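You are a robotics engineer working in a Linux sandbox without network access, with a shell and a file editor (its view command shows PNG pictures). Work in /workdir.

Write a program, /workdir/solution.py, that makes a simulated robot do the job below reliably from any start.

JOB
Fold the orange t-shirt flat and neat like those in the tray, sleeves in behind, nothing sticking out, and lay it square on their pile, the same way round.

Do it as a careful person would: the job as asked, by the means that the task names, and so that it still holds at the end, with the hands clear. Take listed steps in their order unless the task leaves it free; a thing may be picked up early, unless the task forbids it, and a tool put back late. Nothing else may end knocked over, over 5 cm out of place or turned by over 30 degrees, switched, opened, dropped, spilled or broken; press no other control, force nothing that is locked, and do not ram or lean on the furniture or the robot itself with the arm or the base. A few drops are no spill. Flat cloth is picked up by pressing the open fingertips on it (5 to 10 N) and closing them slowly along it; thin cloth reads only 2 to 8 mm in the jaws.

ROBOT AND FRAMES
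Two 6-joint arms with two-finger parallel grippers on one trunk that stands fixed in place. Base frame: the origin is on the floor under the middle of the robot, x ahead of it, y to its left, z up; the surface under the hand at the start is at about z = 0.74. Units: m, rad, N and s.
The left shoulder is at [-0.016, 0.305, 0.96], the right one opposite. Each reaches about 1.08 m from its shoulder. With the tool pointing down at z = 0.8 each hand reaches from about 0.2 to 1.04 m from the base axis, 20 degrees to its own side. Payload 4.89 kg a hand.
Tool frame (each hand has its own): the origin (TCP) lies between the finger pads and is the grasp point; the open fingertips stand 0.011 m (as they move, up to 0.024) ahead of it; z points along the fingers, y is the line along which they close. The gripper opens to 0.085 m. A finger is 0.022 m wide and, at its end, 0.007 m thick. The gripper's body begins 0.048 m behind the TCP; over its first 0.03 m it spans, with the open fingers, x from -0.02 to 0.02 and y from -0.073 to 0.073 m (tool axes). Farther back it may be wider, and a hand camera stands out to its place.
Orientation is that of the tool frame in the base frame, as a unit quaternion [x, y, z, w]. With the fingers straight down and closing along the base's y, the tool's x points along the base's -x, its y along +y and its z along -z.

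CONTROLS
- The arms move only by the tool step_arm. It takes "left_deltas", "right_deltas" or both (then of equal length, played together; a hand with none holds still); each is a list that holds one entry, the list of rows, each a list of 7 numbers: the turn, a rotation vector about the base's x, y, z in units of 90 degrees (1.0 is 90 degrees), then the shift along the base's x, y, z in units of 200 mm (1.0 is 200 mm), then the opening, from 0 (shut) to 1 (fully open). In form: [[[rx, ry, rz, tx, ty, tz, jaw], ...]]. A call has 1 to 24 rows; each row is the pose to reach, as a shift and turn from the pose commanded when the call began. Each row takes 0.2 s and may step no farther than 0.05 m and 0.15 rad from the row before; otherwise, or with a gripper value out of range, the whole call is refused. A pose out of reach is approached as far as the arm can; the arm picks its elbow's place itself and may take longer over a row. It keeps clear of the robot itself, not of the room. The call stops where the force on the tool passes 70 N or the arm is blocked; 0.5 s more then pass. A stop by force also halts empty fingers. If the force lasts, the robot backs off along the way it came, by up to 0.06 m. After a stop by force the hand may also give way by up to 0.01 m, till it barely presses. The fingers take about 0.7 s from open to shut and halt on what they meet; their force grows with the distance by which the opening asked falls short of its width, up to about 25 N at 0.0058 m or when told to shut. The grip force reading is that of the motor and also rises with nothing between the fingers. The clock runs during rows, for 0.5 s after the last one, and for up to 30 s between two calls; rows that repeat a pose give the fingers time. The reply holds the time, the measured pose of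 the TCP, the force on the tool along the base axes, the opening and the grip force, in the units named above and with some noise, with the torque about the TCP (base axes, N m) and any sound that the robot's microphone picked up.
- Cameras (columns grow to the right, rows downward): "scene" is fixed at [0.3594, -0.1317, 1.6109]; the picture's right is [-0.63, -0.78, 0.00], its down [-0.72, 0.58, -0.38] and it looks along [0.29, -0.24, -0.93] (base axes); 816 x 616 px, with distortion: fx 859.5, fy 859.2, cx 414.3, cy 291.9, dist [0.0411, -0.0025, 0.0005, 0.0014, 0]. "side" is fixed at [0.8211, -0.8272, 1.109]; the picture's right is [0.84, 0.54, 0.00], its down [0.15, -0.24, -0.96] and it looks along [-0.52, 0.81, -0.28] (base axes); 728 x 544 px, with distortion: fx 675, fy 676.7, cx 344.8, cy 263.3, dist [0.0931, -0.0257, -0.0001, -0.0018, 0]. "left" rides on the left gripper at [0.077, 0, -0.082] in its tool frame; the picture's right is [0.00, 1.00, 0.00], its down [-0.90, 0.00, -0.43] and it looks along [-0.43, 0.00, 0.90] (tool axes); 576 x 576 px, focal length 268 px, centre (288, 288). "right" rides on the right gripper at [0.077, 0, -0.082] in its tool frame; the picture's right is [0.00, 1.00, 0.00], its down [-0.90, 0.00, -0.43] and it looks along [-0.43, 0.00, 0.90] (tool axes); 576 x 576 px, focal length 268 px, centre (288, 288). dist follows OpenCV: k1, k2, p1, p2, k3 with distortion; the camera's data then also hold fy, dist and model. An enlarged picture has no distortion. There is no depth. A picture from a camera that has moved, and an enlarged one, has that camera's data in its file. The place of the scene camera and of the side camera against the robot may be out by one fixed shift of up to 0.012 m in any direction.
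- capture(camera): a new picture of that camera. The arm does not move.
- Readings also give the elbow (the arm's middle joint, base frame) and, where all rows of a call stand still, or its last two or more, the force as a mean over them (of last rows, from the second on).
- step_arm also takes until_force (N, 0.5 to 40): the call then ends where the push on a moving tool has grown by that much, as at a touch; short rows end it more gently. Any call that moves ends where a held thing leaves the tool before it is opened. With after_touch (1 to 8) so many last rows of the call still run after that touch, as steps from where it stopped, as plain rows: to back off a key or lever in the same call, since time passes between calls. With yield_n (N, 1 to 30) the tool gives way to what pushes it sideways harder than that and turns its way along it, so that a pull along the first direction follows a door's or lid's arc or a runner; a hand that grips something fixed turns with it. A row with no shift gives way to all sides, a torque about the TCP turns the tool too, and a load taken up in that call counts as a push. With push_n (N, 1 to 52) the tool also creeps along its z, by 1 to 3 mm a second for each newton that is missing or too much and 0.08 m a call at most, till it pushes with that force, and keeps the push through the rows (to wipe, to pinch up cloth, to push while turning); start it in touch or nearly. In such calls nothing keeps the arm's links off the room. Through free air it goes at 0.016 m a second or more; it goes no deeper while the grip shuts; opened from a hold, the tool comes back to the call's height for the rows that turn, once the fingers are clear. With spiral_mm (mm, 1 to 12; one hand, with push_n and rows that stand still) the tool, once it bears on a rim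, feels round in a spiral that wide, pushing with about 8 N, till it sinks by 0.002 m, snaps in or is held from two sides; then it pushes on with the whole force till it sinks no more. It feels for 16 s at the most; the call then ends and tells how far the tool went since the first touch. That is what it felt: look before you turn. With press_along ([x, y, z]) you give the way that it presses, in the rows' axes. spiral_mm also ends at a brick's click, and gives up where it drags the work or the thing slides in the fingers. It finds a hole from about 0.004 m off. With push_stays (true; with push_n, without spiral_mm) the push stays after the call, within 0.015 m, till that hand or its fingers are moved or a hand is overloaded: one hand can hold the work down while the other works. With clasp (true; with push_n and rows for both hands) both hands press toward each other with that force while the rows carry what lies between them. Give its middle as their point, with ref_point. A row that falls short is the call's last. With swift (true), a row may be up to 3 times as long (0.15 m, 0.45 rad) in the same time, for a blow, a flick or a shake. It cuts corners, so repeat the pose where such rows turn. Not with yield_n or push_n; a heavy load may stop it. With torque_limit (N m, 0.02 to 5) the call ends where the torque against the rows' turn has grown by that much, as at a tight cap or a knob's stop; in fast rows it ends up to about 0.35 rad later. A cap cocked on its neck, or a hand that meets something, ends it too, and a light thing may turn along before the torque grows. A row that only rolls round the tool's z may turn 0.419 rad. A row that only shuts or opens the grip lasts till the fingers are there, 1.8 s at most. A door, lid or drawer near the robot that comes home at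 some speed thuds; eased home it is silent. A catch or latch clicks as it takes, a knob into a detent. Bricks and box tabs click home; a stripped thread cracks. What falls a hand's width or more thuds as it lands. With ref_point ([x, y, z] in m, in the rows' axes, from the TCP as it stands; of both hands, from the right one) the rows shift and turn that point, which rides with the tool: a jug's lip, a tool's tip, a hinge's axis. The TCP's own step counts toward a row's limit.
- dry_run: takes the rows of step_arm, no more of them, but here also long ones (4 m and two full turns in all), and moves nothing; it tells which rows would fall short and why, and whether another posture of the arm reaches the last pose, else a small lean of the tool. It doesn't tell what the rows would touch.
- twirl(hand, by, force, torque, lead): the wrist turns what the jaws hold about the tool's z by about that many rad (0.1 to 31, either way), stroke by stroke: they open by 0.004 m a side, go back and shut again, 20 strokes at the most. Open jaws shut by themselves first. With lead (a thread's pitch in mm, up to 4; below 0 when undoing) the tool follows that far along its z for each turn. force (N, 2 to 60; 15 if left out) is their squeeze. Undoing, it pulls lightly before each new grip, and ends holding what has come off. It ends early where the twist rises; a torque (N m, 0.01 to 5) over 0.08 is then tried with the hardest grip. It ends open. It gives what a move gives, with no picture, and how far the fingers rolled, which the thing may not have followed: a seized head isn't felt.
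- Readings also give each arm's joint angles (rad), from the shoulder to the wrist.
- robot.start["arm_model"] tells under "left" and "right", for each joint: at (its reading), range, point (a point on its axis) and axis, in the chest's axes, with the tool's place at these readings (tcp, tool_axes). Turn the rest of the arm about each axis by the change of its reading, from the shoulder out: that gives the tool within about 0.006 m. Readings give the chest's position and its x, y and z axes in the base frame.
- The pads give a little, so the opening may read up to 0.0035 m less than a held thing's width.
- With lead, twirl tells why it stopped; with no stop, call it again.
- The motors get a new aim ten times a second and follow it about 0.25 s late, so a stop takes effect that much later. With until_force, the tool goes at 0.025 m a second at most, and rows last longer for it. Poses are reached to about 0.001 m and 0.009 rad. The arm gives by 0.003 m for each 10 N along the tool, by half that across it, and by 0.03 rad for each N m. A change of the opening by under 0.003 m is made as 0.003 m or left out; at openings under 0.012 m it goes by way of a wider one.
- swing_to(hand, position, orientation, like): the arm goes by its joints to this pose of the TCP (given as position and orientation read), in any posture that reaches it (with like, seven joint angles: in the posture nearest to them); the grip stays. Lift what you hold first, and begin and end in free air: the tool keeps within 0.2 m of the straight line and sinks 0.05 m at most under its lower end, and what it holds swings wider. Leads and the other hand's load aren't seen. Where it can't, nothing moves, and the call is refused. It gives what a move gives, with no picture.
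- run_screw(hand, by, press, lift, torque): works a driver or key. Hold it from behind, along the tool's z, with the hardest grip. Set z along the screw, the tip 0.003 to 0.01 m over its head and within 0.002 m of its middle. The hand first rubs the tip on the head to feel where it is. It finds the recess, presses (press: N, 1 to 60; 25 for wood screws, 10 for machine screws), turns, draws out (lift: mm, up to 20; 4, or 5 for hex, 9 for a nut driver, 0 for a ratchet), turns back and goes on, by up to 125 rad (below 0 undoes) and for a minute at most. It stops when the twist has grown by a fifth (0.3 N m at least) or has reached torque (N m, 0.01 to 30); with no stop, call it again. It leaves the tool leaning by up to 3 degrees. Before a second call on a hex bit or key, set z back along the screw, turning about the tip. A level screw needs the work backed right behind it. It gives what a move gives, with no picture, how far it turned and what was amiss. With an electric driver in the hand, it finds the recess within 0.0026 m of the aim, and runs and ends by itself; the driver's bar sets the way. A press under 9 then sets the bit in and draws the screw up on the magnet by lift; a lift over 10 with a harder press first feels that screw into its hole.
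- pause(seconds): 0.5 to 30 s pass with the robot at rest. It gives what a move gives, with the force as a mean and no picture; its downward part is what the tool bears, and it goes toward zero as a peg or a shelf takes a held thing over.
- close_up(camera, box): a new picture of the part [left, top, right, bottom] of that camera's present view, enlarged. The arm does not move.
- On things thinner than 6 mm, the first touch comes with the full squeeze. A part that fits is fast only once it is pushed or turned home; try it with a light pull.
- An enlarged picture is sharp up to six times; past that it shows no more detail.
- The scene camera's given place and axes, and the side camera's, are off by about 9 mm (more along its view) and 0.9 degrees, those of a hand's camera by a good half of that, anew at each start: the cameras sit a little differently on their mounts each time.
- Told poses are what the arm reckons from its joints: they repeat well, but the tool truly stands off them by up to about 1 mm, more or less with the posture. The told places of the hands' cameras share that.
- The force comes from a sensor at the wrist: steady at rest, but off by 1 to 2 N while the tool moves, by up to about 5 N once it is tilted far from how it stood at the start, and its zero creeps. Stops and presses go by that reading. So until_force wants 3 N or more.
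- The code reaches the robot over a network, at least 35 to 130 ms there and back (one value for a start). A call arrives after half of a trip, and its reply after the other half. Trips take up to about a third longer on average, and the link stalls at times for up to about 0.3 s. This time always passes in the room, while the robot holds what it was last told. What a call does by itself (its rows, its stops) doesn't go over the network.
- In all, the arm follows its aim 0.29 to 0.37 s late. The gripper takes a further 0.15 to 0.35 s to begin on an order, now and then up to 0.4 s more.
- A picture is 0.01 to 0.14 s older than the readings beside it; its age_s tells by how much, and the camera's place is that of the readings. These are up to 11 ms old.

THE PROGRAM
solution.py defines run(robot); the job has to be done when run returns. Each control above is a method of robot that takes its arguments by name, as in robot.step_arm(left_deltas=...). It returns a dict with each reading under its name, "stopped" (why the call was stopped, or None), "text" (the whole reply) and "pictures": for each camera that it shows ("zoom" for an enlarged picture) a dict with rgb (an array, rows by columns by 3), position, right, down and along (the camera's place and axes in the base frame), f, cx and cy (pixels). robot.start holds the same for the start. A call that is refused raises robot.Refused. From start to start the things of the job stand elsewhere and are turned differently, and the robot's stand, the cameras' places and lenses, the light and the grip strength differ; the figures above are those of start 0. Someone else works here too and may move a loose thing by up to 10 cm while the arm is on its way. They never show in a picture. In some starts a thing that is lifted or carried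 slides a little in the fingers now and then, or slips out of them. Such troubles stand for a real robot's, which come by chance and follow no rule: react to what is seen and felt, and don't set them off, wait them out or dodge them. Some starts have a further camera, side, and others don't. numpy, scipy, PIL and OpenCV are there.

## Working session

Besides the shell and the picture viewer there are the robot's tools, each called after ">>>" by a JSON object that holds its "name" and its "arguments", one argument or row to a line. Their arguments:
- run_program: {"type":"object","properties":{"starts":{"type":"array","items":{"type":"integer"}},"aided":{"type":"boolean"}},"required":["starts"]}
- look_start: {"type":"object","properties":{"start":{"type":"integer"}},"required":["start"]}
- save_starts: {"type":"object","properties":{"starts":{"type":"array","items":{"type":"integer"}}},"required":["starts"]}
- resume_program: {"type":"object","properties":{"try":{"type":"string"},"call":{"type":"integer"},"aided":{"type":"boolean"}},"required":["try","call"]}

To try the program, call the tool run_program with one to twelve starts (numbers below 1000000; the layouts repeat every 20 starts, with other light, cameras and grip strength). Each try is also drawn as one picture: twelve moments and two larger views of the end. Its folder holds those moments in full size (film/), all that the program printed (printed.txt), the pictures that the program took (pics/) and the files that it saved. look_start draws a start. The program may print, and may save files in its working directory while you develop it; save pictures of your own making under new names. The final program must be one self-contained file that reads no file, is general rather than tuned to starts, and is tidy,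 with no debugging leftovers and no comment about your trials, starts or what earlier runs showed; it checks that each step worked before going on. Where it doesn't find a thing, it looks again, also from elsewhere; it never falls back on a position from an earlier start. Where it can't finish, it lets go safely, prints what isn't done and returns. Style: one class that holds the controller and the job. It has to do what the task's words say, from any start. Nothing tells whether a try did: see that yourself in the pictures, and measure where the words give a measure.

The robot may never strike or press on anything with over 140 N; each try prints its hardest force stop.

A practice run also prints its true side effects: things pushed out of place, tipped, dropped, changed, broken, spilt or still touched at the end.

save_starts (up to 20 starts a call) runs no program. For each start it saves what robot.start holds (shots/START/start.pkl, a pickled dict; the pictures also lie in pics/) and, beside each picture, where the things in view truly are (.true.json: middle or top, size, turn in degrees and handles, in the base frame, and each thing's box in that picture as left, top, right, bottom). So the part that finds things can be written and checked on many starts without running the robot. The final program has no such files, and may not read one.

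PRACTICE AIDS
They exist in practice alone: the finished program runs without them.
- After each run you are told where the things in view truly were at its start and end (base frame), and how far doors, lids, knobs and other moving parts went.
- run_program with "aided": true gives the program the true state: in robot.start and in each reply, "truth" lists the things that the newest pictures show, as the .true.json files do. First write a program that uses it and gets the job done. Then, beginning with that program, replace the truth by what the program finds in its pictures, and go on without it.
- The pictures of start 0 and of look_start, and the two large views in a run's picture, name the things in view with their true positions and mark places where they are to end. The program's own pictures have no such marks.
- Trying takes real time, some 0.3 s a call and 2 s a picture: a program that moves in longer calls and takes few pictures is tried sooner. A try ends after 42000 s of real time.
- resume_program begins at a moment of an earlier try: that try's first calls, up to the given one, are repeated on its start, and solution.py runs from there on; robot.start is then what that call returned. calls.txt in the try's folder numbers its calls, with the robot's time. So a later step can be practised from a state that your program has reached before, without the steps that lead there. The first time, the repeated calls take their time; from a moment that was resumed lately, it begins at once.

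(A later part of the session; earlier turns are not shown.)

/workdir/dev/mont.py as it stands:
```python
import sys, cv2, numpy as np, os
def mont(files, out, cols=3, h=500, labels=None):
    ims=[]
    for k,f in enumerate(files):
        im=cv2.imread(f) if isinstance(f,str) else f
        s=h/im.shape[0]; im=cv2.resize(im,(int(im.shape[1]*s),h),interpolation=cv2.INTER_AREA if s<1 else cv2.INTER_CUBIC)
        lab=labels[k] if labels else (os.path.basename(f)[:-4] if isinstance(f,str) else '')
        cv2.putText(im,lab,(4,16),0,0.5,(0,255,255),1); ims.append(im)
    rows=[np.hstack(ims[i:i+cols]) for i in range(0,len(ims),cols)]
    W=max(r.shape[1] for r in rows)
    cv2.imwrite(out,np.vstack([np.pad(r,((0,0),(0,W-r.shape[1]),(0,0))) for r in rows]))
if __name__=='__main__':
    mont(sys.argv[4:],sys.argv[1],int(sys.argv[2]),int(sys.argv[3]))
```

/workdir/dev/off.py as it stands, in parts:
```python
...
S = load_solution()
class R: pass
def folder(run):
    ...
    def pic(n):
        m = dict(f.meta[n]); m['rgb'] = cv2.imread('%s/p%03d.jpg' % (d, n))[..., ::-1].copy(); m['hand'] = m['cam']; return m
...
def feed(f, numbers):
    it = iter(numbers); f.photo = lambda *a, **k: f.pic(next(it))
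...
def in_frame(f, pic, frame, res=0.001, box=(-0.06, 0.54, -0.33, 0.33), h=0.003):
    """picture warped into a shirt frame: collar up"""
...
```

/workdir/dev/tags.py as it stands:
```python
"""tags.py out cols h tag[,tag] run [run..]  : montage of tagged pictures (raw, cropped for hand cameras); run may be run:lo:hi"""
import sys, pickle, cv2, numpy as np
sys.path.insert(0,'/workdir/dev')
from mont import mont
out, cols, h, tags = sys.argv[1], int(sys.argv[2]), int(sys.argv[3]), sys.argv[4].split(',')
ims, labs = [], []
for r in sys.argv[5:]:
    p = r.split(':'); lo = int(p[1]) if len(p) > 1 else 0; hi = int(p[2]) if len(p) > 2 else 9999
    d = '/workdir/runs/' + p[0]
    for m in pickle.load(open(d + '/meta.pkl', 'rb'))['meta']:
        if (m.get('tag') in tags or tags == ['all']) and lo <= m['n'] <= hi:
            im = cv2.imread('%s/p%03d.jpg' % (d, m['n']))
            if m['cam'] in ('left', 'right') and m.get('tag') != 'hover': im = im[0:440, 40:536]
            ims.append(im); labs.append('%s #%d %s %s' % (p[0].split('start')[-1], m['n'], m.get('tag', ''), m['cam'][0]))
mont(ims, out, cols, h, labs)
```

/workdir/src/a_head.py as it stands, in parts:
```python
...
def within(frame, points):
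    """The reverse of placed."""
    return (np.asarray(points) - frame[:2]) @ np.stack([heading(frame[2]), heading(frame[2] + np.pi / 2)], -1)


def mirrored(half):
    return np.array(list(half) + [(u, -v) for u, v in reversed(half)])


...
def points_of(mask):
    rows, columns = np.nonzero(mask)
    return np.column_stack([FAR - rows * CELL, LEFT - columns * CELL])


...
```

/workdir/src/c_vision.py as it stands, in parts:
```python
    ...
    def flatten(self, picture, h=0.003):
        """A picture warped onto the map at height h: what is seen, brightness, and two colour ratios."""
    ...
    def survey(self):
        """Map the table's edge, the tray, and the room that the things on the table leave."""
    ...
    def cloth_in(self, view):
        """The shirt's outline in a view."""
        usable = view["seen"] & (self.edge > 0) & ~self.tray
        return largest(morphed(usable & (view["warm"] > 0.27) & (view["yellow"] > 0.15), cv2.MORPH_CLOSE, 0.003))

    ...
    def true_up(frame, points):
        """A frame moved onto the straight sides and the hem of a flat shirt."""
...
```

View /workdir/view/a.png

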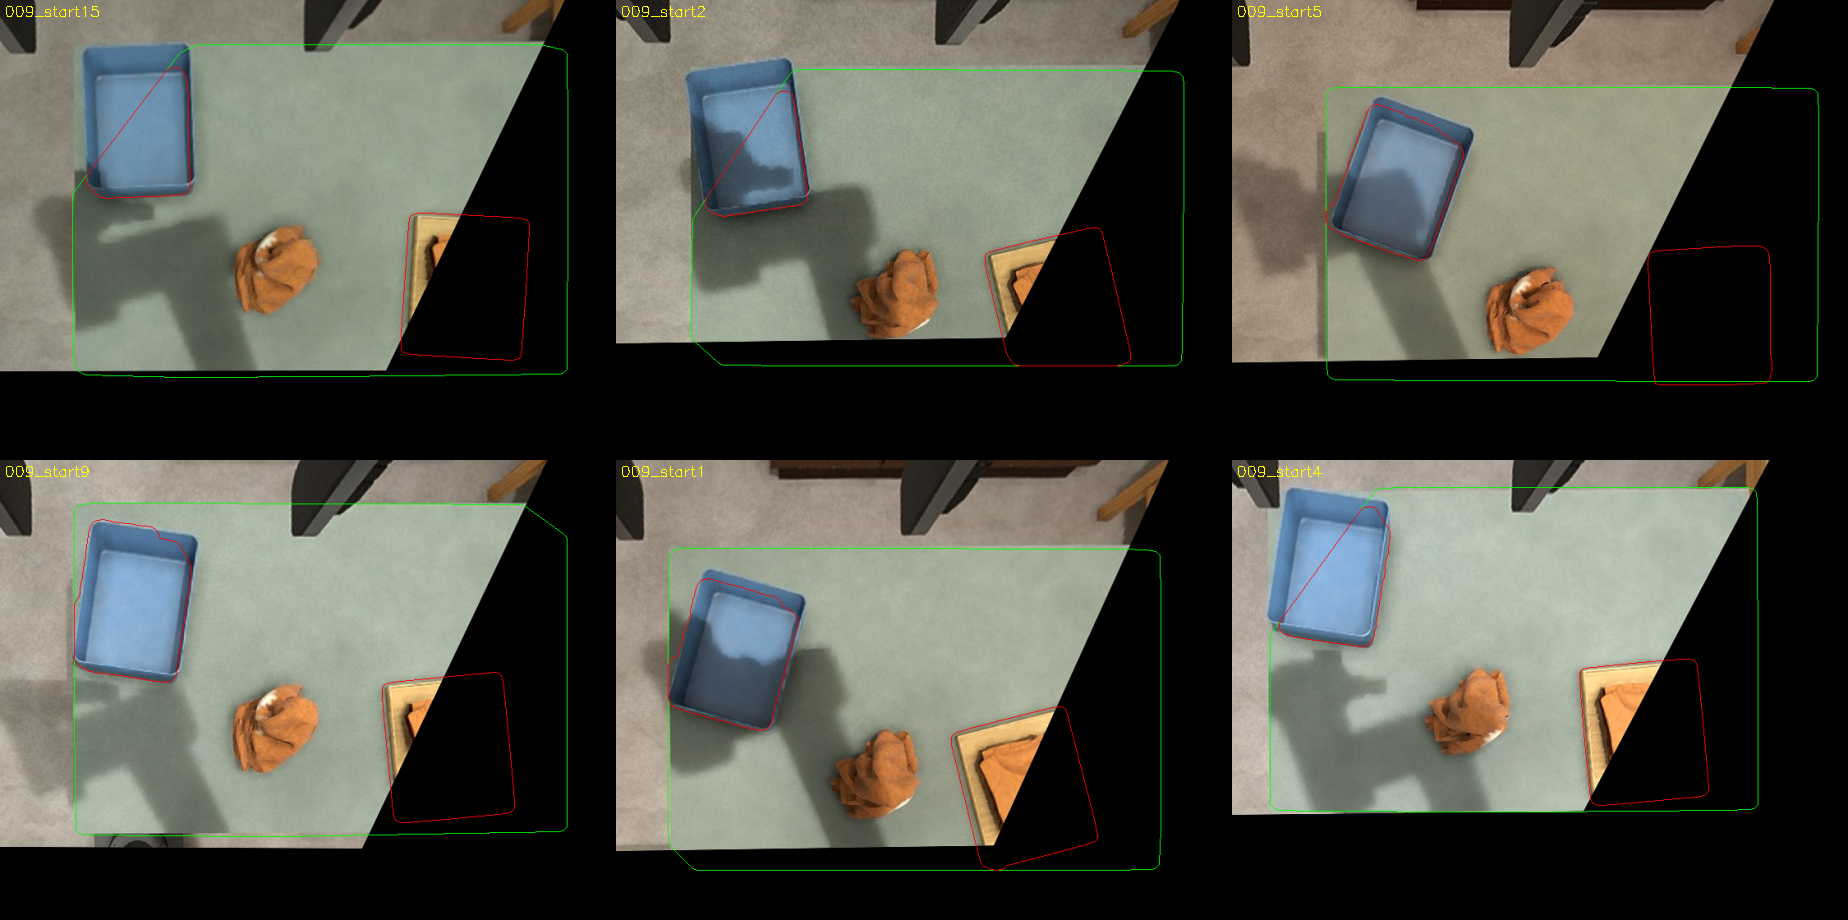

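```bash
cd /workdir; for s in 1 9 11 6 2 8 12 15 5 34; do echo == $s; grep -B3 -m1 -E "holds no cloth" runs/009_start$s/log.txt | cut -c1-260 | head -3;  done; for s in 2 8 11 12 15 5 34; do echo == $s;  sed -n '/STAGE fold/,$p' runs/009_start$s/log.txt | grep -v "^ " | cut -c1-190 | head -24; done | head -120
```

```text
== 1
[ 158.8  1806] PIC 45 hover corners [[0.804, -0.693, 0.743], [1.029, -0.525, 0.666], [1.006, -0.195, 0.742], [0.547, -0.422, 0.748]] neck [0.726, -0.203, 0.742] open 0.92 top 0.768
[ 162.5  1826]   #111 left_de,right_d rows 5 dt 3.7  | l [0.865, -0.168, 0.803] w0.0506 F[0.3, -3.3, 49.0] | r [0.612, -0.322, 0.766] w0.0474 F[0.0, 1.0, 0.1]
[ 165.6  1863]   #112 left_de,right_d,push_n,press_a rows 9 dt 3.1  | l [0.864, -0.167, 0.81] w0.0000 F[2.1, -0.4, 7.5] | r [0.614, -0.322, 0.766] w0.0038 F[0.2, 1.8, 8.7]
== 9
[ 240.4  2178] PIC 68 hover corners [[0.385, -0.556, 0.747], [0.326, -0.237, 0.754], [0.626, -0.19, 0.76], [0.769, -0.549, 0.754]] neck [0.809, -0.304, 0.742] open 0.86 top 0.773
[ 243.1  2190]   #166 left_de,right_d rows 5 dt 2.7  | l [0.754, -0.168, 0.805] w0.0483 F[4.1, -6.1, 59.3] | r [0.785, -0.466, 0.766] w0.0473 F[-0.5, 0.9, 0.5]
[ 246.2  2220]   #167 left_de,right_d,push_n,press_a rows 9 dt 3.1  | l [0.753, -0.168, 0.801] w0.0000 F[0.3, 0.1, 0.0] | r [0.787, -0.466, 0.766] w0.0027 F[0.0, 2.5, 6.6]
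== 11
[ 187.7  1969] PIC 53 hover corners [[0.845, -0.179, 0.746], [0.869, -0.477, 0.752], [0.556, -0.497, 0.747], [0.651, -0.137, 0.742]] neck [0.495, -0.228, 0.742] open 0.75 top 0.784
[ 191.3  1993]   #131 left_de,right_d rows 5 dt 3.6  | l [0.882, -0.152, 0.804] w0.0511 F[1.3, -5.4, 49.7] | r [0.882, -0.454, 0.768] w0.0466 F[-0.3, 0.1, -0.3]
[ 194.4  2034]   #132 left_de,right_d,push_n,press_a rows 9 dt 3.1  | l [0.882, -0.151, 0.811] w0.0000 F[-0.3, 0.2, 7.7] | r [0.884, -0.455, 0.767] w0.0059 F[1.2, 1.1, 9.2]
== 6
[ 180.9  2020] PIC 53 hover corners [[0.673, -0.528, 0.742], [0.533, -0.431, 0.754], [0.614, -0.245, 0.741], [0.9, -0.523, 0.746]] neck [0.874, -0.272, 0.744] open 0.65 top 0.78
[ 183.6  2035]   #131 left_de,right_d rows 5 dt 2.7  | l [0.821, -0.237, 0.804] w0.0496 F[3.0, -6.5, 50.2] | r [0.918, -0.496, 0.766] w0.0467 F[-0.3, -0.6, 1.2]
[ 186.2  2073]   #132 left_de,right_d,push_n,press_a rows 9 dt 2.6  | l [0.82, -0.236, 0.799] w0.0000 F[0.2, -0.6, -0.7] | r [0.92, -0.496, 0.767] w0.0064 F[0.6, 0.1, 7.5]
== 2
    self.check_hold(spots)
    ~~~~~~~~~~~~~~~^^^^^^^
  File "solution.py", line 282, in check_hold
== 8
    self.check_hold(spots)
    ~~~~~~~~~~~~~~~^^^^^^^
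  File "solution.py", line 282, in check_hold
== 12
    self.check_hold(spots)
    ~~~~~~~~~~~~~~~^^^^^^^
  File "solution.py", line 282, in check_hold
== 15
    self.check_hold(spots)
    ~~~~~~~~~~~~~~~^^^^^^^
  File "solution.py", line 282, in check_hold
== 5
[ 257.3  2366] PIC 69 hover corners [[0.491, -0.245, 0.742], [0.537, 0.076, 0.741], [0.861, 0.038, 0.745], [0.837, -0.282, 0.75]] neck [0.902, -0.14, 0.746] open 0.63 top 0.833
[ 259.3  2377]   #172 left_de,right_d rows 5 dt 2.0  | l [0.917, -0.021, 0.781] w0.0467 F[-2.4, -1.4, 19.0] | r [0.887, -0.272, 0.771] w0.0474 F[3.8, 0.0, 4.1]
[ 261.9  2406]   #173 left_de,right_d,push_n,press_a rows 9 dt 2.6  | l [0.918, -0.02, 0.781] w0.0032 F[-0.2, -0.9, 4.4] | r [0.886, -0.272, 0.764] w0.0000 F[0.9, 0.8, 0.3]
== 34
    self.check_hold(spots)
    ~~~~~~~~~~~~~~~^^^^^^^
  File "solution.py", line 282, in check_hold
== 2
[ 280.2  2525] STAGE fold
[ 280.2  2525] cuff 1 [0.362 0.201] edge 0.171
[ 280.2  2525] STAGE carry_over ('B', 0.0, 0.6, 0.55)
[ 282.6  2526]   #188 right_d,swift rows 7 dt 2.4  | r [0.572, -0.421, 0.906] w0.0472 F[-0.6, 0.0, -0.4]
[ 282.6  2527] PIC 76 hover corners [[0.736, 0.066, 0.75], [0.866, -0.196, 0.748], [0.594, -0.388, 0.748], [0.456, -0.092, 0.741]] neck [0.406, -0.285, 0.742] open 0.86 top 0.778
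[ 284.4  2532]   #190 right_d rows 5 dt 1.8  | r [0.572, -0.421, 0.768] w0.0472 F[-0.4, 0.3, 0.1]
[ 288.1  2576]   #191 right_d,push_n,press_a rows 9 dt 3.7  | r [0.573, -0.421, 0.768] w0.0076 F[1.3, 1.7, 8.9]
[ 293.9  2638]   #192 right_d,swift rows 22 dt 5.8  | r [0.444, -0.125, 0.896] w0.0360 F[-1.1, -0.7, -0.6]
[ 296.2  2639]   #193 right_d,swift rows 8 dt 2.3  | r [0.596, -0.187, 1.21] w0.0853 F[-0.4, 0.2, -1.1]
[ 296.2  2640] PIC 77 cuff corners [[0.719, 0.058, 0.751], [0.814, -0.246, 0.748], [0.473, -0.191, 0.758], [0.45, -0.13, 0.741]] neck [0.431, -0.341, 0.742] open 0.59 top 0.785
[ 296.2  2640] STAGE carry_over ('A', 0.0, 0.6, 0.4)
[ 299.0  2641]   #195 right_d,swift rows 6 dt 2.8  | r [0.855, -0.227, 0.901] w0.0344 F[-0.8, 0.5, -0.6]
[ 299.0  2642] PIC 78 hover corners [[0.719, 0.058, 0.751], [0.814, -0.246, 0.748], [0.473, -0.191, 0.758], [0.45, -0.13, 0.741]] neck [0.431, -0.341, 0.742] open 0.59 top 0.785
[ 301.6  2644]   #197 right_d rows 5 dt 2.6  | r [0.855, -0.227, 0.763] w0.0344 F[-0.4, 0.1, 1.9]
[ 304.1  2646]   #198 right_d,push_n,press_a rows 9 dt 2.5  | r [0.849, -0.213, 0.764] w0.0000 F[2.7, -1.7, 5.9]
[ 304.1  2646] Traceback (most recent call last):
RuntimeError: the right hand holds no cloth

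== 8
[ 254.8  2488] STAGE fold
[ 254.8  2488] cuff 1 [0.382 0.154] edge 0.172
[ 254.8  2488] STAGE carry_over ('B', 0.0, 0.6, 0.55)
[ 257.0  2489]   #168 right_d,swift rows 6 dt 2.2  | r [0.678, -0.094, 0.904] w0.0464 F[-0.1, -0.1, 1.6]
[ 257.0  2490] PIC 68 hover corners [[0.424, -0.53, 0.744], [0.314, -0.213, 0.75], [0.634, -0.106, 0.741], [0.761, -0.403, 0.741]] neck [0.811, -0.208, 0.742] open 0.89 top 0.766
[ 258.8  2497]   #170 right_d rows 5 dt 1.8  | r [0.68, -0.094, 0.768] w0.0464 F[-0.9, -1.5, 2.6]
[ 262.0  2541]   #171 right_d,push_n,press_a rows 9 dt 3.2  | r [0.68, -0.094, 0.769] w0.0099 F[-2.2, -1.5, 8.5]
[ 268.2  2617]   #172 right_d,swift rows 23 dt 6.2  | r [0.728, -0.366, 0.896] w0.0358 F[-2.0, -1.9, 0.3]
[ 270.1  2619]   #173 right_d,swift rows 6 dt 1.9  | r [0.61, -0.288, 1.21] w0.0848 F[-0.4, -1.4, 0.4]
[ 270.1  2620] PIC 69 cuff corners [[0.462, -0.494, 0.743], [0.389, -0.162, 0.747], [0.714, -0.275, 0.751], [0.792, -0.35, 0.741]] neck [0.791, -0.188, 0.746] open 0.54 top 0.791
[ 270.1  2620] STAGE carry_over ('B', 0.4, 0.7, 0.5)
[ 273.0  2622]   #175 right_d,swift rows 6 dt 2.9  | r [0.342, -0.204, 0.898] w0.0422 F[1.3, -0.4, 0.6]
[ 273.0  2623] PIC 70 hover corners [[0.462, -0.494, 0.743], [0.389, -0.162, 0.747], [0.714, -0.275, 0.751], [0.792, -0.35, 0.741]] neck [0.791, -0.188, 0.746] open 0.54 top 0.791
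[ 274.8  2624]   #177 right_d rows 5 dt 1.8  | r [0.342, -0.204, 0.766] w0.0422 F[0.6, -0.3, 1.0]
[ 277.3  2626]   #178 right_d,push_n,press_a rows 9 dt 2.5  | r [0.342, -0.204, 0.766] w0.0000 F[-0.7, -3.5, 8.1]
[ 277.3  2626] Traceback (most recent call last):
RuntimeError: the right hand holds no cloth

== 11
[ 296.2  2523] STAGE fold
[ 296.2  2523] cuff 1 [0.321 0.196] edge 0.173
[ 296.2  2523] STAGE carry_over ('B', 0.0, 0.6, 0.55)
[ 298.6  2524]   #204 right_d,swift rows 6 dt 2.4  | r [0.583, -0.442, 0.904] w0.0474 F[-0.7, 0.1, 0.6]
[ 298.6  2525] PIC 82 hover corners [[0.866, -0.148, 0.75], [0.896, -0.468, 0.744], [0.618, -0.455, 0.747], [0.651, -0.133, 0.743]] neck [0.515, -0.231, 0.742] open 0.8 top 0.769
[ 300.3  2531]   #206 right_d rows 5 dt 1.7  | r [0.583, -0.442, 0.767] w0.0477 F[-0.7, -0.2, 1.1]
[ 302.8  2563]   #207 right_d,push_n,press_a rows 9 dt 2.5  | r [0.584, -0.442, 0.768] w0.0063 F[1.3, 0.5, 9.3]
[ 308.6  2631]   #208 right_d,swift rows 22 dt 5.8  | r [0.6, -0.126, 0.896] w0.0359 F[-0.8, 0.0, -0.2]
[ 310.9  2635]   #209 right_d,swift rows 7 dt 2.3  | r [0.7, -0.26, 1.209] w0.0851 F[-0.2, -0.3, -0.3]
[ 310.9  2636] PIC 83 cuff corners [[0.829, -0.19, 0.747], [0.726, -0.45, 0.748], [0.578, -0.211, 0.766], [0.629, -0.16, 0.741]] neck [0.489, -0.273, 0.742] open 0.51 top 0.79
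[ 310.9  2636] STAGE carry_over ('B', 0.0, 0.7, 0.5)
[ 312.8  2637]   #211 right_d,swift rows 6 dt 1.9  | r [0.877, -0.45, 0.9] w0.0429 F[-0.4, 0.4, 0.0]
[ 312.8  2637] PIC 84 hover corners [[0.829, -0.19, 0.747], [0.726, -0.45, 0.748], [0.578, -0.211, 0.766], [0.629, -0.16, 0.741]] neck [0.489, -0.273, 0.742] open 0.51 top 0.79
[ 314.6  2638]   #213 right_d rows 5 dt 1.8  | r [0.877, -0.449, 0.763] w0.0429 F[-1.5, 1.1, 1.8]
[ 317.1  2640]   #214 right_d,push_n,press_a rows 9 dt 2.5  | r [0.878, -0.449, 0.764] w0.0000 F[3.1, 0.0, 7.4]
[ 317.1  2640] Traceback (most recent call last):
RuntimeError: the right hand holds no cloth

== 12
[ 402.8  3284] STAGE fold
[ 402.8  3284] cuff 1 [0.335 0.165] edge 0.165
[ 402.8  3284] STAGE carry_over ('B', 0.0, 0.6, 0.55)
[ 404.9  3285]   #264 right_d,swift rows 6 dt 2.1  | r [0.635, -0.118, 0.904] w0.0468 F[0.5, 0.7, -0.8]
[ 404.9  3286] PIC 103 hover corners [[0.475, -0.553, 0.785], [0.371, -0.272, 0.791], [0.598, -0.162, 0.741], [0.767, -0.464, 0.741]] neck [0.787, -0.213, 0.742] open 0.77 top 0.791
[ 406.9  3292]   #266 right_d rows 5 dt 2.0  | r [0.635, -0.118, 0.767] w0.0468 F[0.2, 0.2, 0.6]
[ 410.0  3313]   #267 right_d,push_n,press_a rows 9 dt 3.1  | r [0.636, -0.118, 0.767] w0.0045 F[-2.0, -1.0, 10.6]
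[ 416.6  3359]   #268 right_d,swift rows 23 dt 6.6  | r [0.782, -0.362, 0.895] w0.0353 F[-0.2, -0.2, -0.9]
[ 418.3  3360]   #269 right_d,swift rows 5 dt 1.7  | r [0.641, -0.308, 1.209] w0.0848 F[0.8, 0.5, -0.9]
[ 418.3  3360] PIC 104 cuff corners [[0.495, -0.516, 0.784], [0.481, -0.231, 0.772], [0.743, -0.276, 0.754], [0.79, -0.414, 0.741]] neck [0.778, -0.166, 0.751] open 0.52 top 0.788
[ 418.3  3360] STAGE carry_over ('B', 0.0, 0.7, 0.5)
[ 420.3  3361]   #271 right_d,swift rows 6 dt 2.0  | r [0.372, -0.276, 0.899] w0.0423 F[1.0, 0.8, -0.6]
[ 420.3  3362] PIC 105 hover corners [[0.495, -0.516, 0.784], [0.481, -0.231, 0.772], [0.743, -0.276, 0.754], [0.79, -0.414, 0.741]] neck [0.778, -0.166, 0.751] open 0.52 top 0.788
[ 422.1  3363]   #273 right_d rows 5 dt 1.8  | r [0.372, -0.277, 0.762] w0.0423 F[-0.1, 0.6, 1.8]
[ 424.8  3365]   #274 right_d,push_n,press_a rows 9 dt 2.7 stopped in row 9 (right hand): the force on the tool passed its limit at 70 N (the reading | r [0.371, -0.277, 0.764] w0.0000 F[0.6
[ 425.9  3366]   #275 right_d,push_n,press_a rows 2 dt 1.1  | r [0.372, -0.277, 0.764] w0.0000 F[-2.7, 3.6, 6.9]
[ 425.9  3366] Traceback (most recent call last):
RuntimeError: the right hand holds no cloth

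== 15
[ 297.4  2624] STAGE fold
[ 297.4  2624] cuff 1 [0.308 0.187] edge 0.130
[ 297.4  2624] STAGE carry_over ('B', 0.0, 0.6, 0.55)
[ 300.4  2626]   #203 right_d,swift rows 10 dt 3.0  | r [0.699, -0.306, 0.904] w0.0464 F[-0.3, -0.2, 0.0]
[ 300.4  2627] PIC 83 hover corners [[0.46, -0.071, 0.741], [0.733, 0.024, 0.747], [0.696, -0.231, 0.757], [0.447, -0.224, 0.741]] neck [0.52, -0.368, 0.742] open 0.75 top 0.78
[ 302.2  2633]   #205 right_d rows 5 dt 1.8  | r [0.699, -0.306, 0.767] w0.0464 F[-0.1, -0.5, 0.7]
[ 305.5  2669]   #206 right_d,push_n,press_a rows 9 dt 3.3  | r [0.7, -0.305, 0.767] w0.0048 F[-0.2, 0.6, 7.1]
[ 310.9  2717]   #207 right_d,swift rows 23 dt 5.4  | r [0.398, -0.243, 0.898] w0.0352 F[0.1, -0.3, -0.3]
[ 313.6  2719]   #208 right_d,swift rows 10 dt 2.7  | r [0.554, -0.178, 1.21] w0.0852 F[-0.6, -1.2, -0.1]
[ 313.6  2720] PIC 84 cuff corners [[0.463, -0.079, 0.742], [0.744, -0.021, 0.745], [0.488, -0.203, 0.76], [0.486, -0.257, 0.741]] neck [0.518, -0.387, 0.753] open 0.5 top 0.79
[ 313.6  2720] STAGE carry_over (np.float64(5.15288224455644), 0.0, 0.0, 0.55)
[ 315.5  2721]   #210 right_d,swift rows 5 dt 1.9  | r [0.724, -0.007, 0.901] w0.0464 F[-0.7, -0.3, 0.1]
[ 315.5  2721] PIC 85 hover corners [[0.463, -0.079, 0.742], [0.744, -0.021, 0.745], [0.488, -0.203, 0.76], [0.486, -0.257, 0.741]] neck [0.518, -0.387, 0.753] open 0.5 top 0.79
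[ 317.4  2725]   #212 right_d rows 5 dt 1.9  | r [0.724, -0.007, 0.764] w0.0468 F[-0.8, -1.1, 2.6]
[ 320.8  2751]   #213 right_d,push_n,press_a rows 9 dt 3.4  | r [0.725, -0.008, 0.766] w0.0036 F[-0.3, -1.7, 6.5]
[ 324.9  2776]   #214 right_d,swift rows 13 dt 4.1  | r [0.66, 0.016, 0.9] w0.0356 F[-0.5, -0.6, 0.8]
[ 326.7  2778]   #215 right_d,swift rows 5 dt 1.8  | r [0.555, -0.178, 1.21] w0.0852 F[-0.5, -0.7, -0.3]
[ 326.7  2779] PIC 86 hem corners [[0.463, -0.079, 0.742], [0.707, 0.004, 0.75], [0.49, -0.202, 0.759], [0.486, -0.257, 0.741]] neck [0.518, -0.387, 0.753] open 0.49 top 0.79
[ 326.7  2779] cuff -1 [ 0.227 -0.142] edge 0.078
[ 326.7  2779] STAGE carry_over ('B', 0.0, 0.6, 0.55)
[ 328.6  2780]   #217 right_d,swift rows 5 dt 1.9  | r [0.415, -0.118, 0.901] w0.0472 F[-0.3, -0.4, 0.3]
[ 328.6  2781] PIC 87 hover corners [[0.463, -0.079, 0.742], [0.707, 0.004, 0.75], [0.49, -0.202, 0.759], [0.486, -0.257, 0.741]] neck [0.518, -0.387, 0.753] open 0.49 top 0.79
[ 330.5  2785]   #219 right_d rows 5 dt 1.9  | r [0.416, -0.118, 0.764] w0.0472 F[-0.1, -1.5, 1.6]
[ 333.7  2811]   #220 right_d,push_n,press_a rows 9 dt 3.2  | r [0.417, -0.117, 0.766] w0.0044 F[2.3, -0.1, 10.0]
== 5
[ 374.3  2906] STAGE fold
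[ 374.3  2906] cuff 1 [0.344 0.203] edge 0.157
[ 374.3  2906] STAGE carry_over ('B', 0.0, 0.6, 0.55)
[ 376.6  2907]   #249 right_d,swift rows 6 dt 2.3  | r [0.709, -0.26, 0.904] w0.0474 F[0.9, 1.1, 0.4]
[ 376.6  2908] PIC 99 hover corners [[0.685, -0.772, 0.744], [0.473, -0.527, 0.743], [0.701, -0.257, 0.759], [0.901, -0.563, 0.741]] neck [0.919, -0.353, 0.742] open 0.83 top 0.79
[ 378.5  2911]   #251 right_d rows 5 dt 1.9  | r [0.709, -0.26, 0.767] w0.0474 F[0.7, 0.5, 0.1]
[ 381.1  2927]   #252 right_d,push_n,press_a rows 9 dt 2.6  | r [0.71, -0.261, 0.766] w0.0045 F[0.1, -1.5, 9.1]
[ 386.3  2966]   #253 right_d,swift rows 22 dt 5.2  | r [0.908, -0.503, 0.899] w0.0358 F[1.7, -0.4, -0.8]
[ 388.1  2969]   #254 right_d,swift rows 5 dt 1.8  | r [0.772, -0.482, 1.211] w0.0851 F[0.6, 0.1, -0.1]
[ 388.1  2970] PIC 100 cuff corners [[0.662, -0.753, 0.748], [0.543, -0.447, 0.743], [0.895, -0.477, 0.787], [0.901, -0.561, 0.741]] neck [0.924, -0.343, 0.742] open 0.63 top 0.787
[ 388.1  2970] STAGE carry_over ('B', 0.0, 0.7, 0.5)
[ 390.3  2971]   #256 right_d,swift rows 6 dt 2.2  | r [0.506, -0.51, 0.901] w0.0429 F[0.4, 0.1, 0.1]
[ 390.3  2972] PIC 101 hover corners [[0.662, -0.753, 0.748], [0.543, -0.447, 0.743], [0.895, -0.477, 0.787], [0.901, -0.561, 0.741]] neck [0.924, -0.343, 0.742] open 0.63 top 0.787
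[ 392.2  2974]   #258 right_d rows 5 dt 1.9  | r [0.506, -0.51, 0.764] w0.0429 F[0.6, 0.5, 0.1]
[ 395.5  2981]   #259 right_d,push_n,press_a rows 9 dt 3.3  | r [0.506, -0.509, 0.764] w0.0000 F[-2.0, 1.4, 8.9]
[ 395.5  2981] Traceback (most recent call last):
RuntimeError: the right hand holds no cloth
```

```bash
cd /workdir; python3 dev/tags.py view/a.png 6 330 judge,cuff,hem,hover 009_start2:75:78 009_start8:67:69 009_start11:81:83 009_start5:98:100 009_start15:82:90
```

```text
(no output)
```

View /workdir/view/a.png

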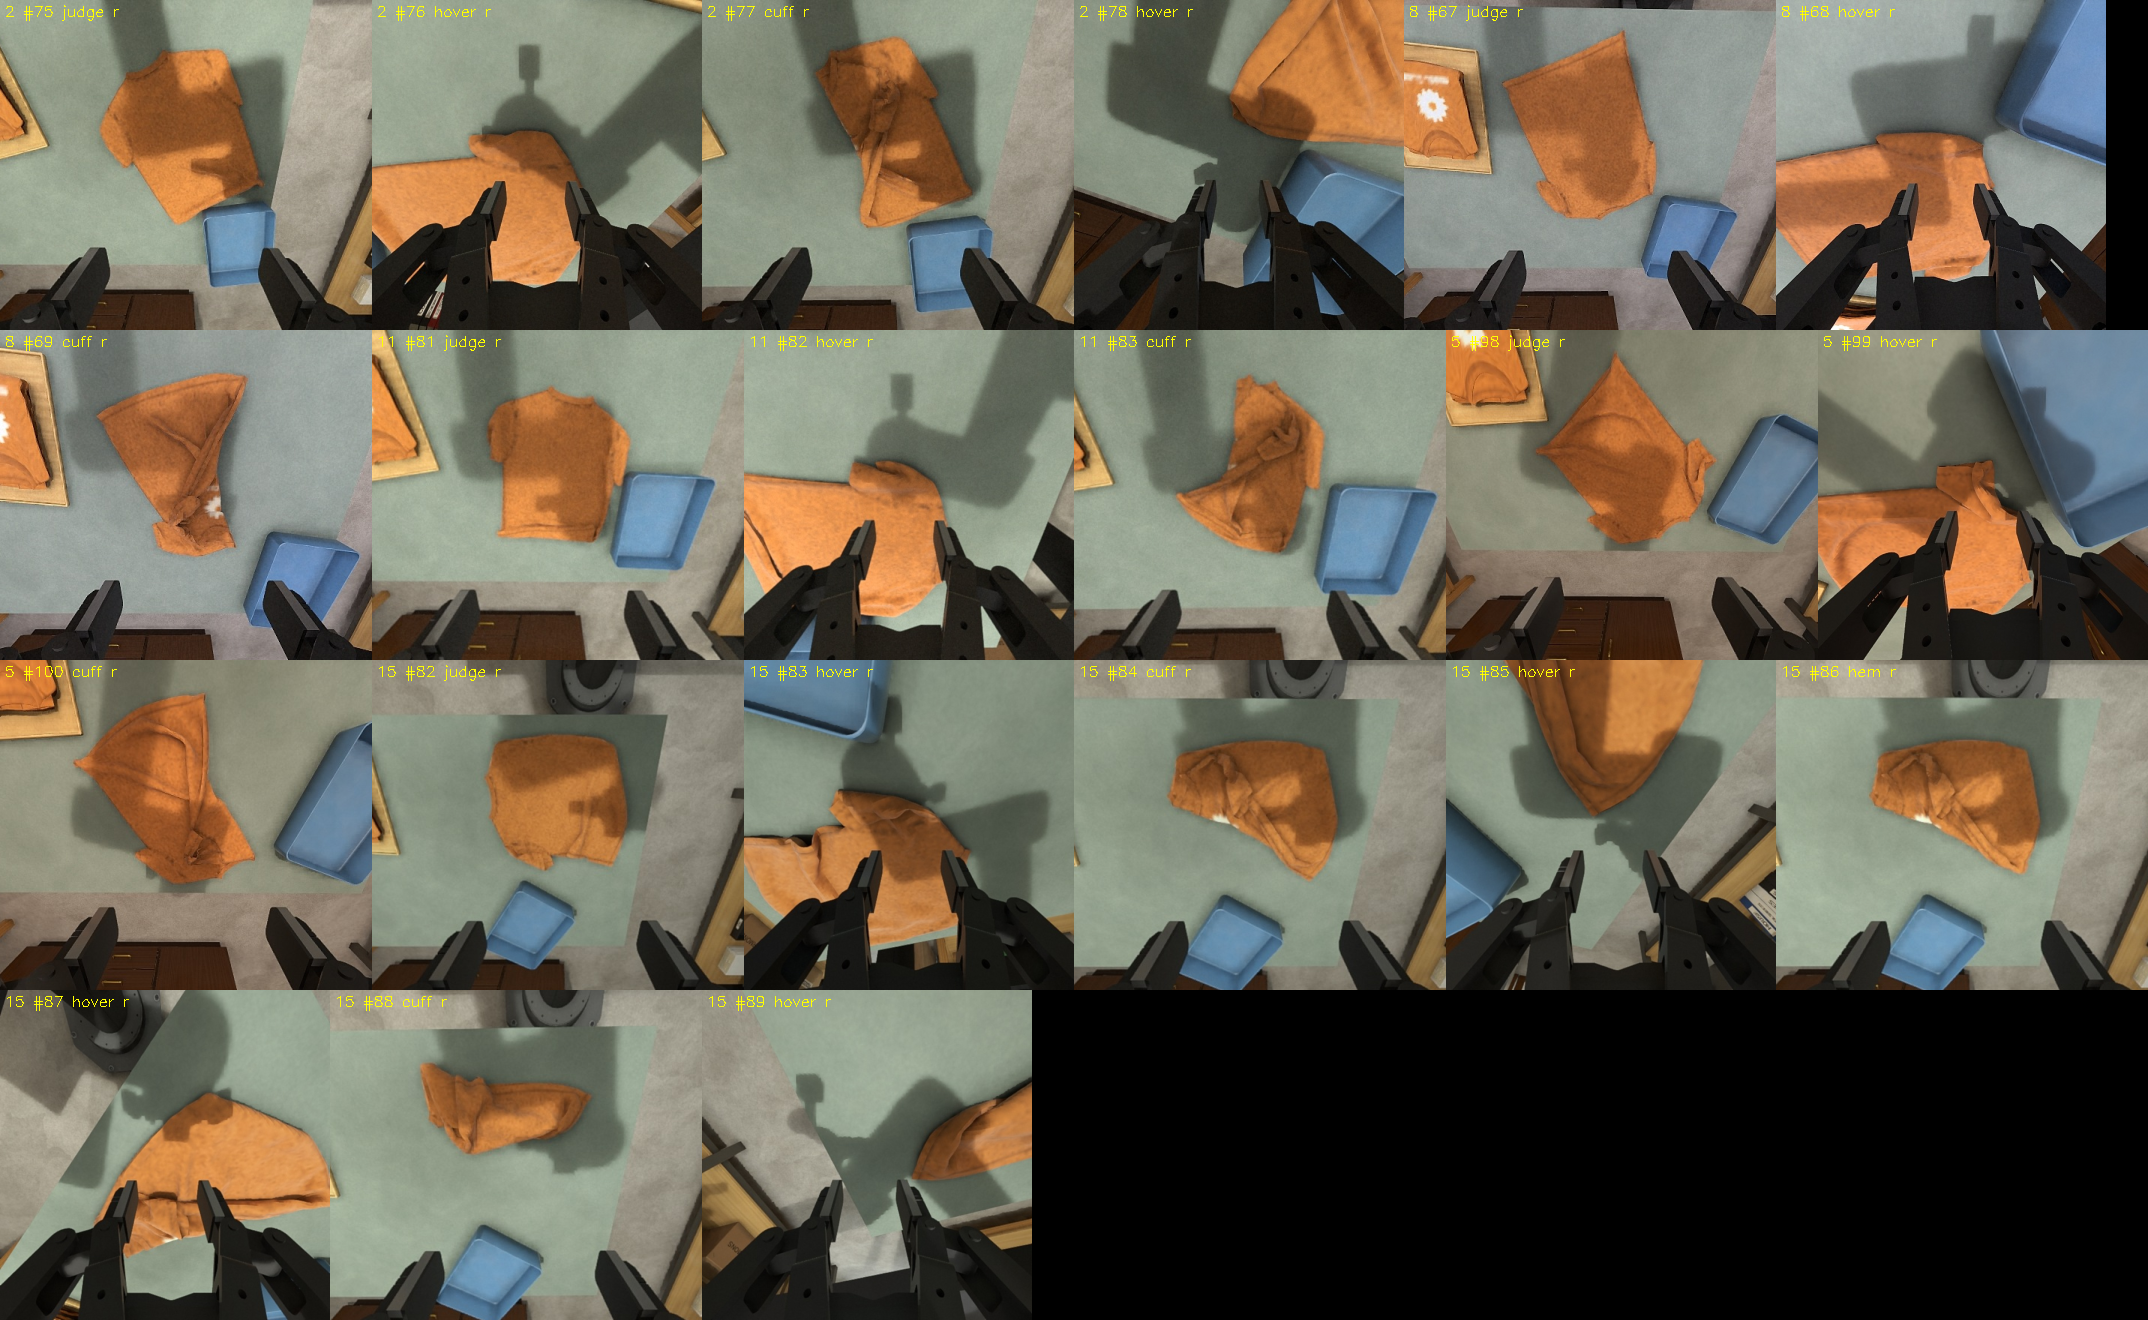

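```bash
cd /workdir
cat > dev/t2.py <<'EOF'
from off import *
ims=[];labs=[]
for run,n in (('009_start1',43),('009_start11',51),('009_start2',75),('009_start8',67),('009_start9',43),('009_start15',43)):
    f=folder(run); fr=f.meta[n]['judge'][0]
    feed(f,[20,21,22,23]); f.survey()
    v=f.flatten(f.pic(n)); pts=S.points_of(f.cloth_in(v))
    if run!='009_start1': fr=f.true_up(fr,pts)
    im,to=in_frame(f,f.pic(n),fr)
    for u in np.arange(0,0.51,0.05):
        for w in np.arange(-0.3,0.31,0.05): cv2.circle(im,tuple(to((u,w)).tolist()),1,(255,255,255),-1)
    for poly in (S.mirrored(S.BODY),S.SLEEVE,np.multiply(S.SLEEVE,(1,-1))): cv2.polylines(im,[to(poly)],True,(255,0,0),1)
    t=f.meta[n]['truth']['orange t-shirt']
    for p in t['own_corners']+[t['neck']]: cv2.circle(im,tuple(to(S.within(fr,p[:2])).tolist()),4,(0,255,0),1)
    ims.append(im); labs.append(run)
mont(ims,'/workdir/view/a.png',3,600,labs)
EOF
cd dev; python3 t2.py
```

```text
(no output)
```

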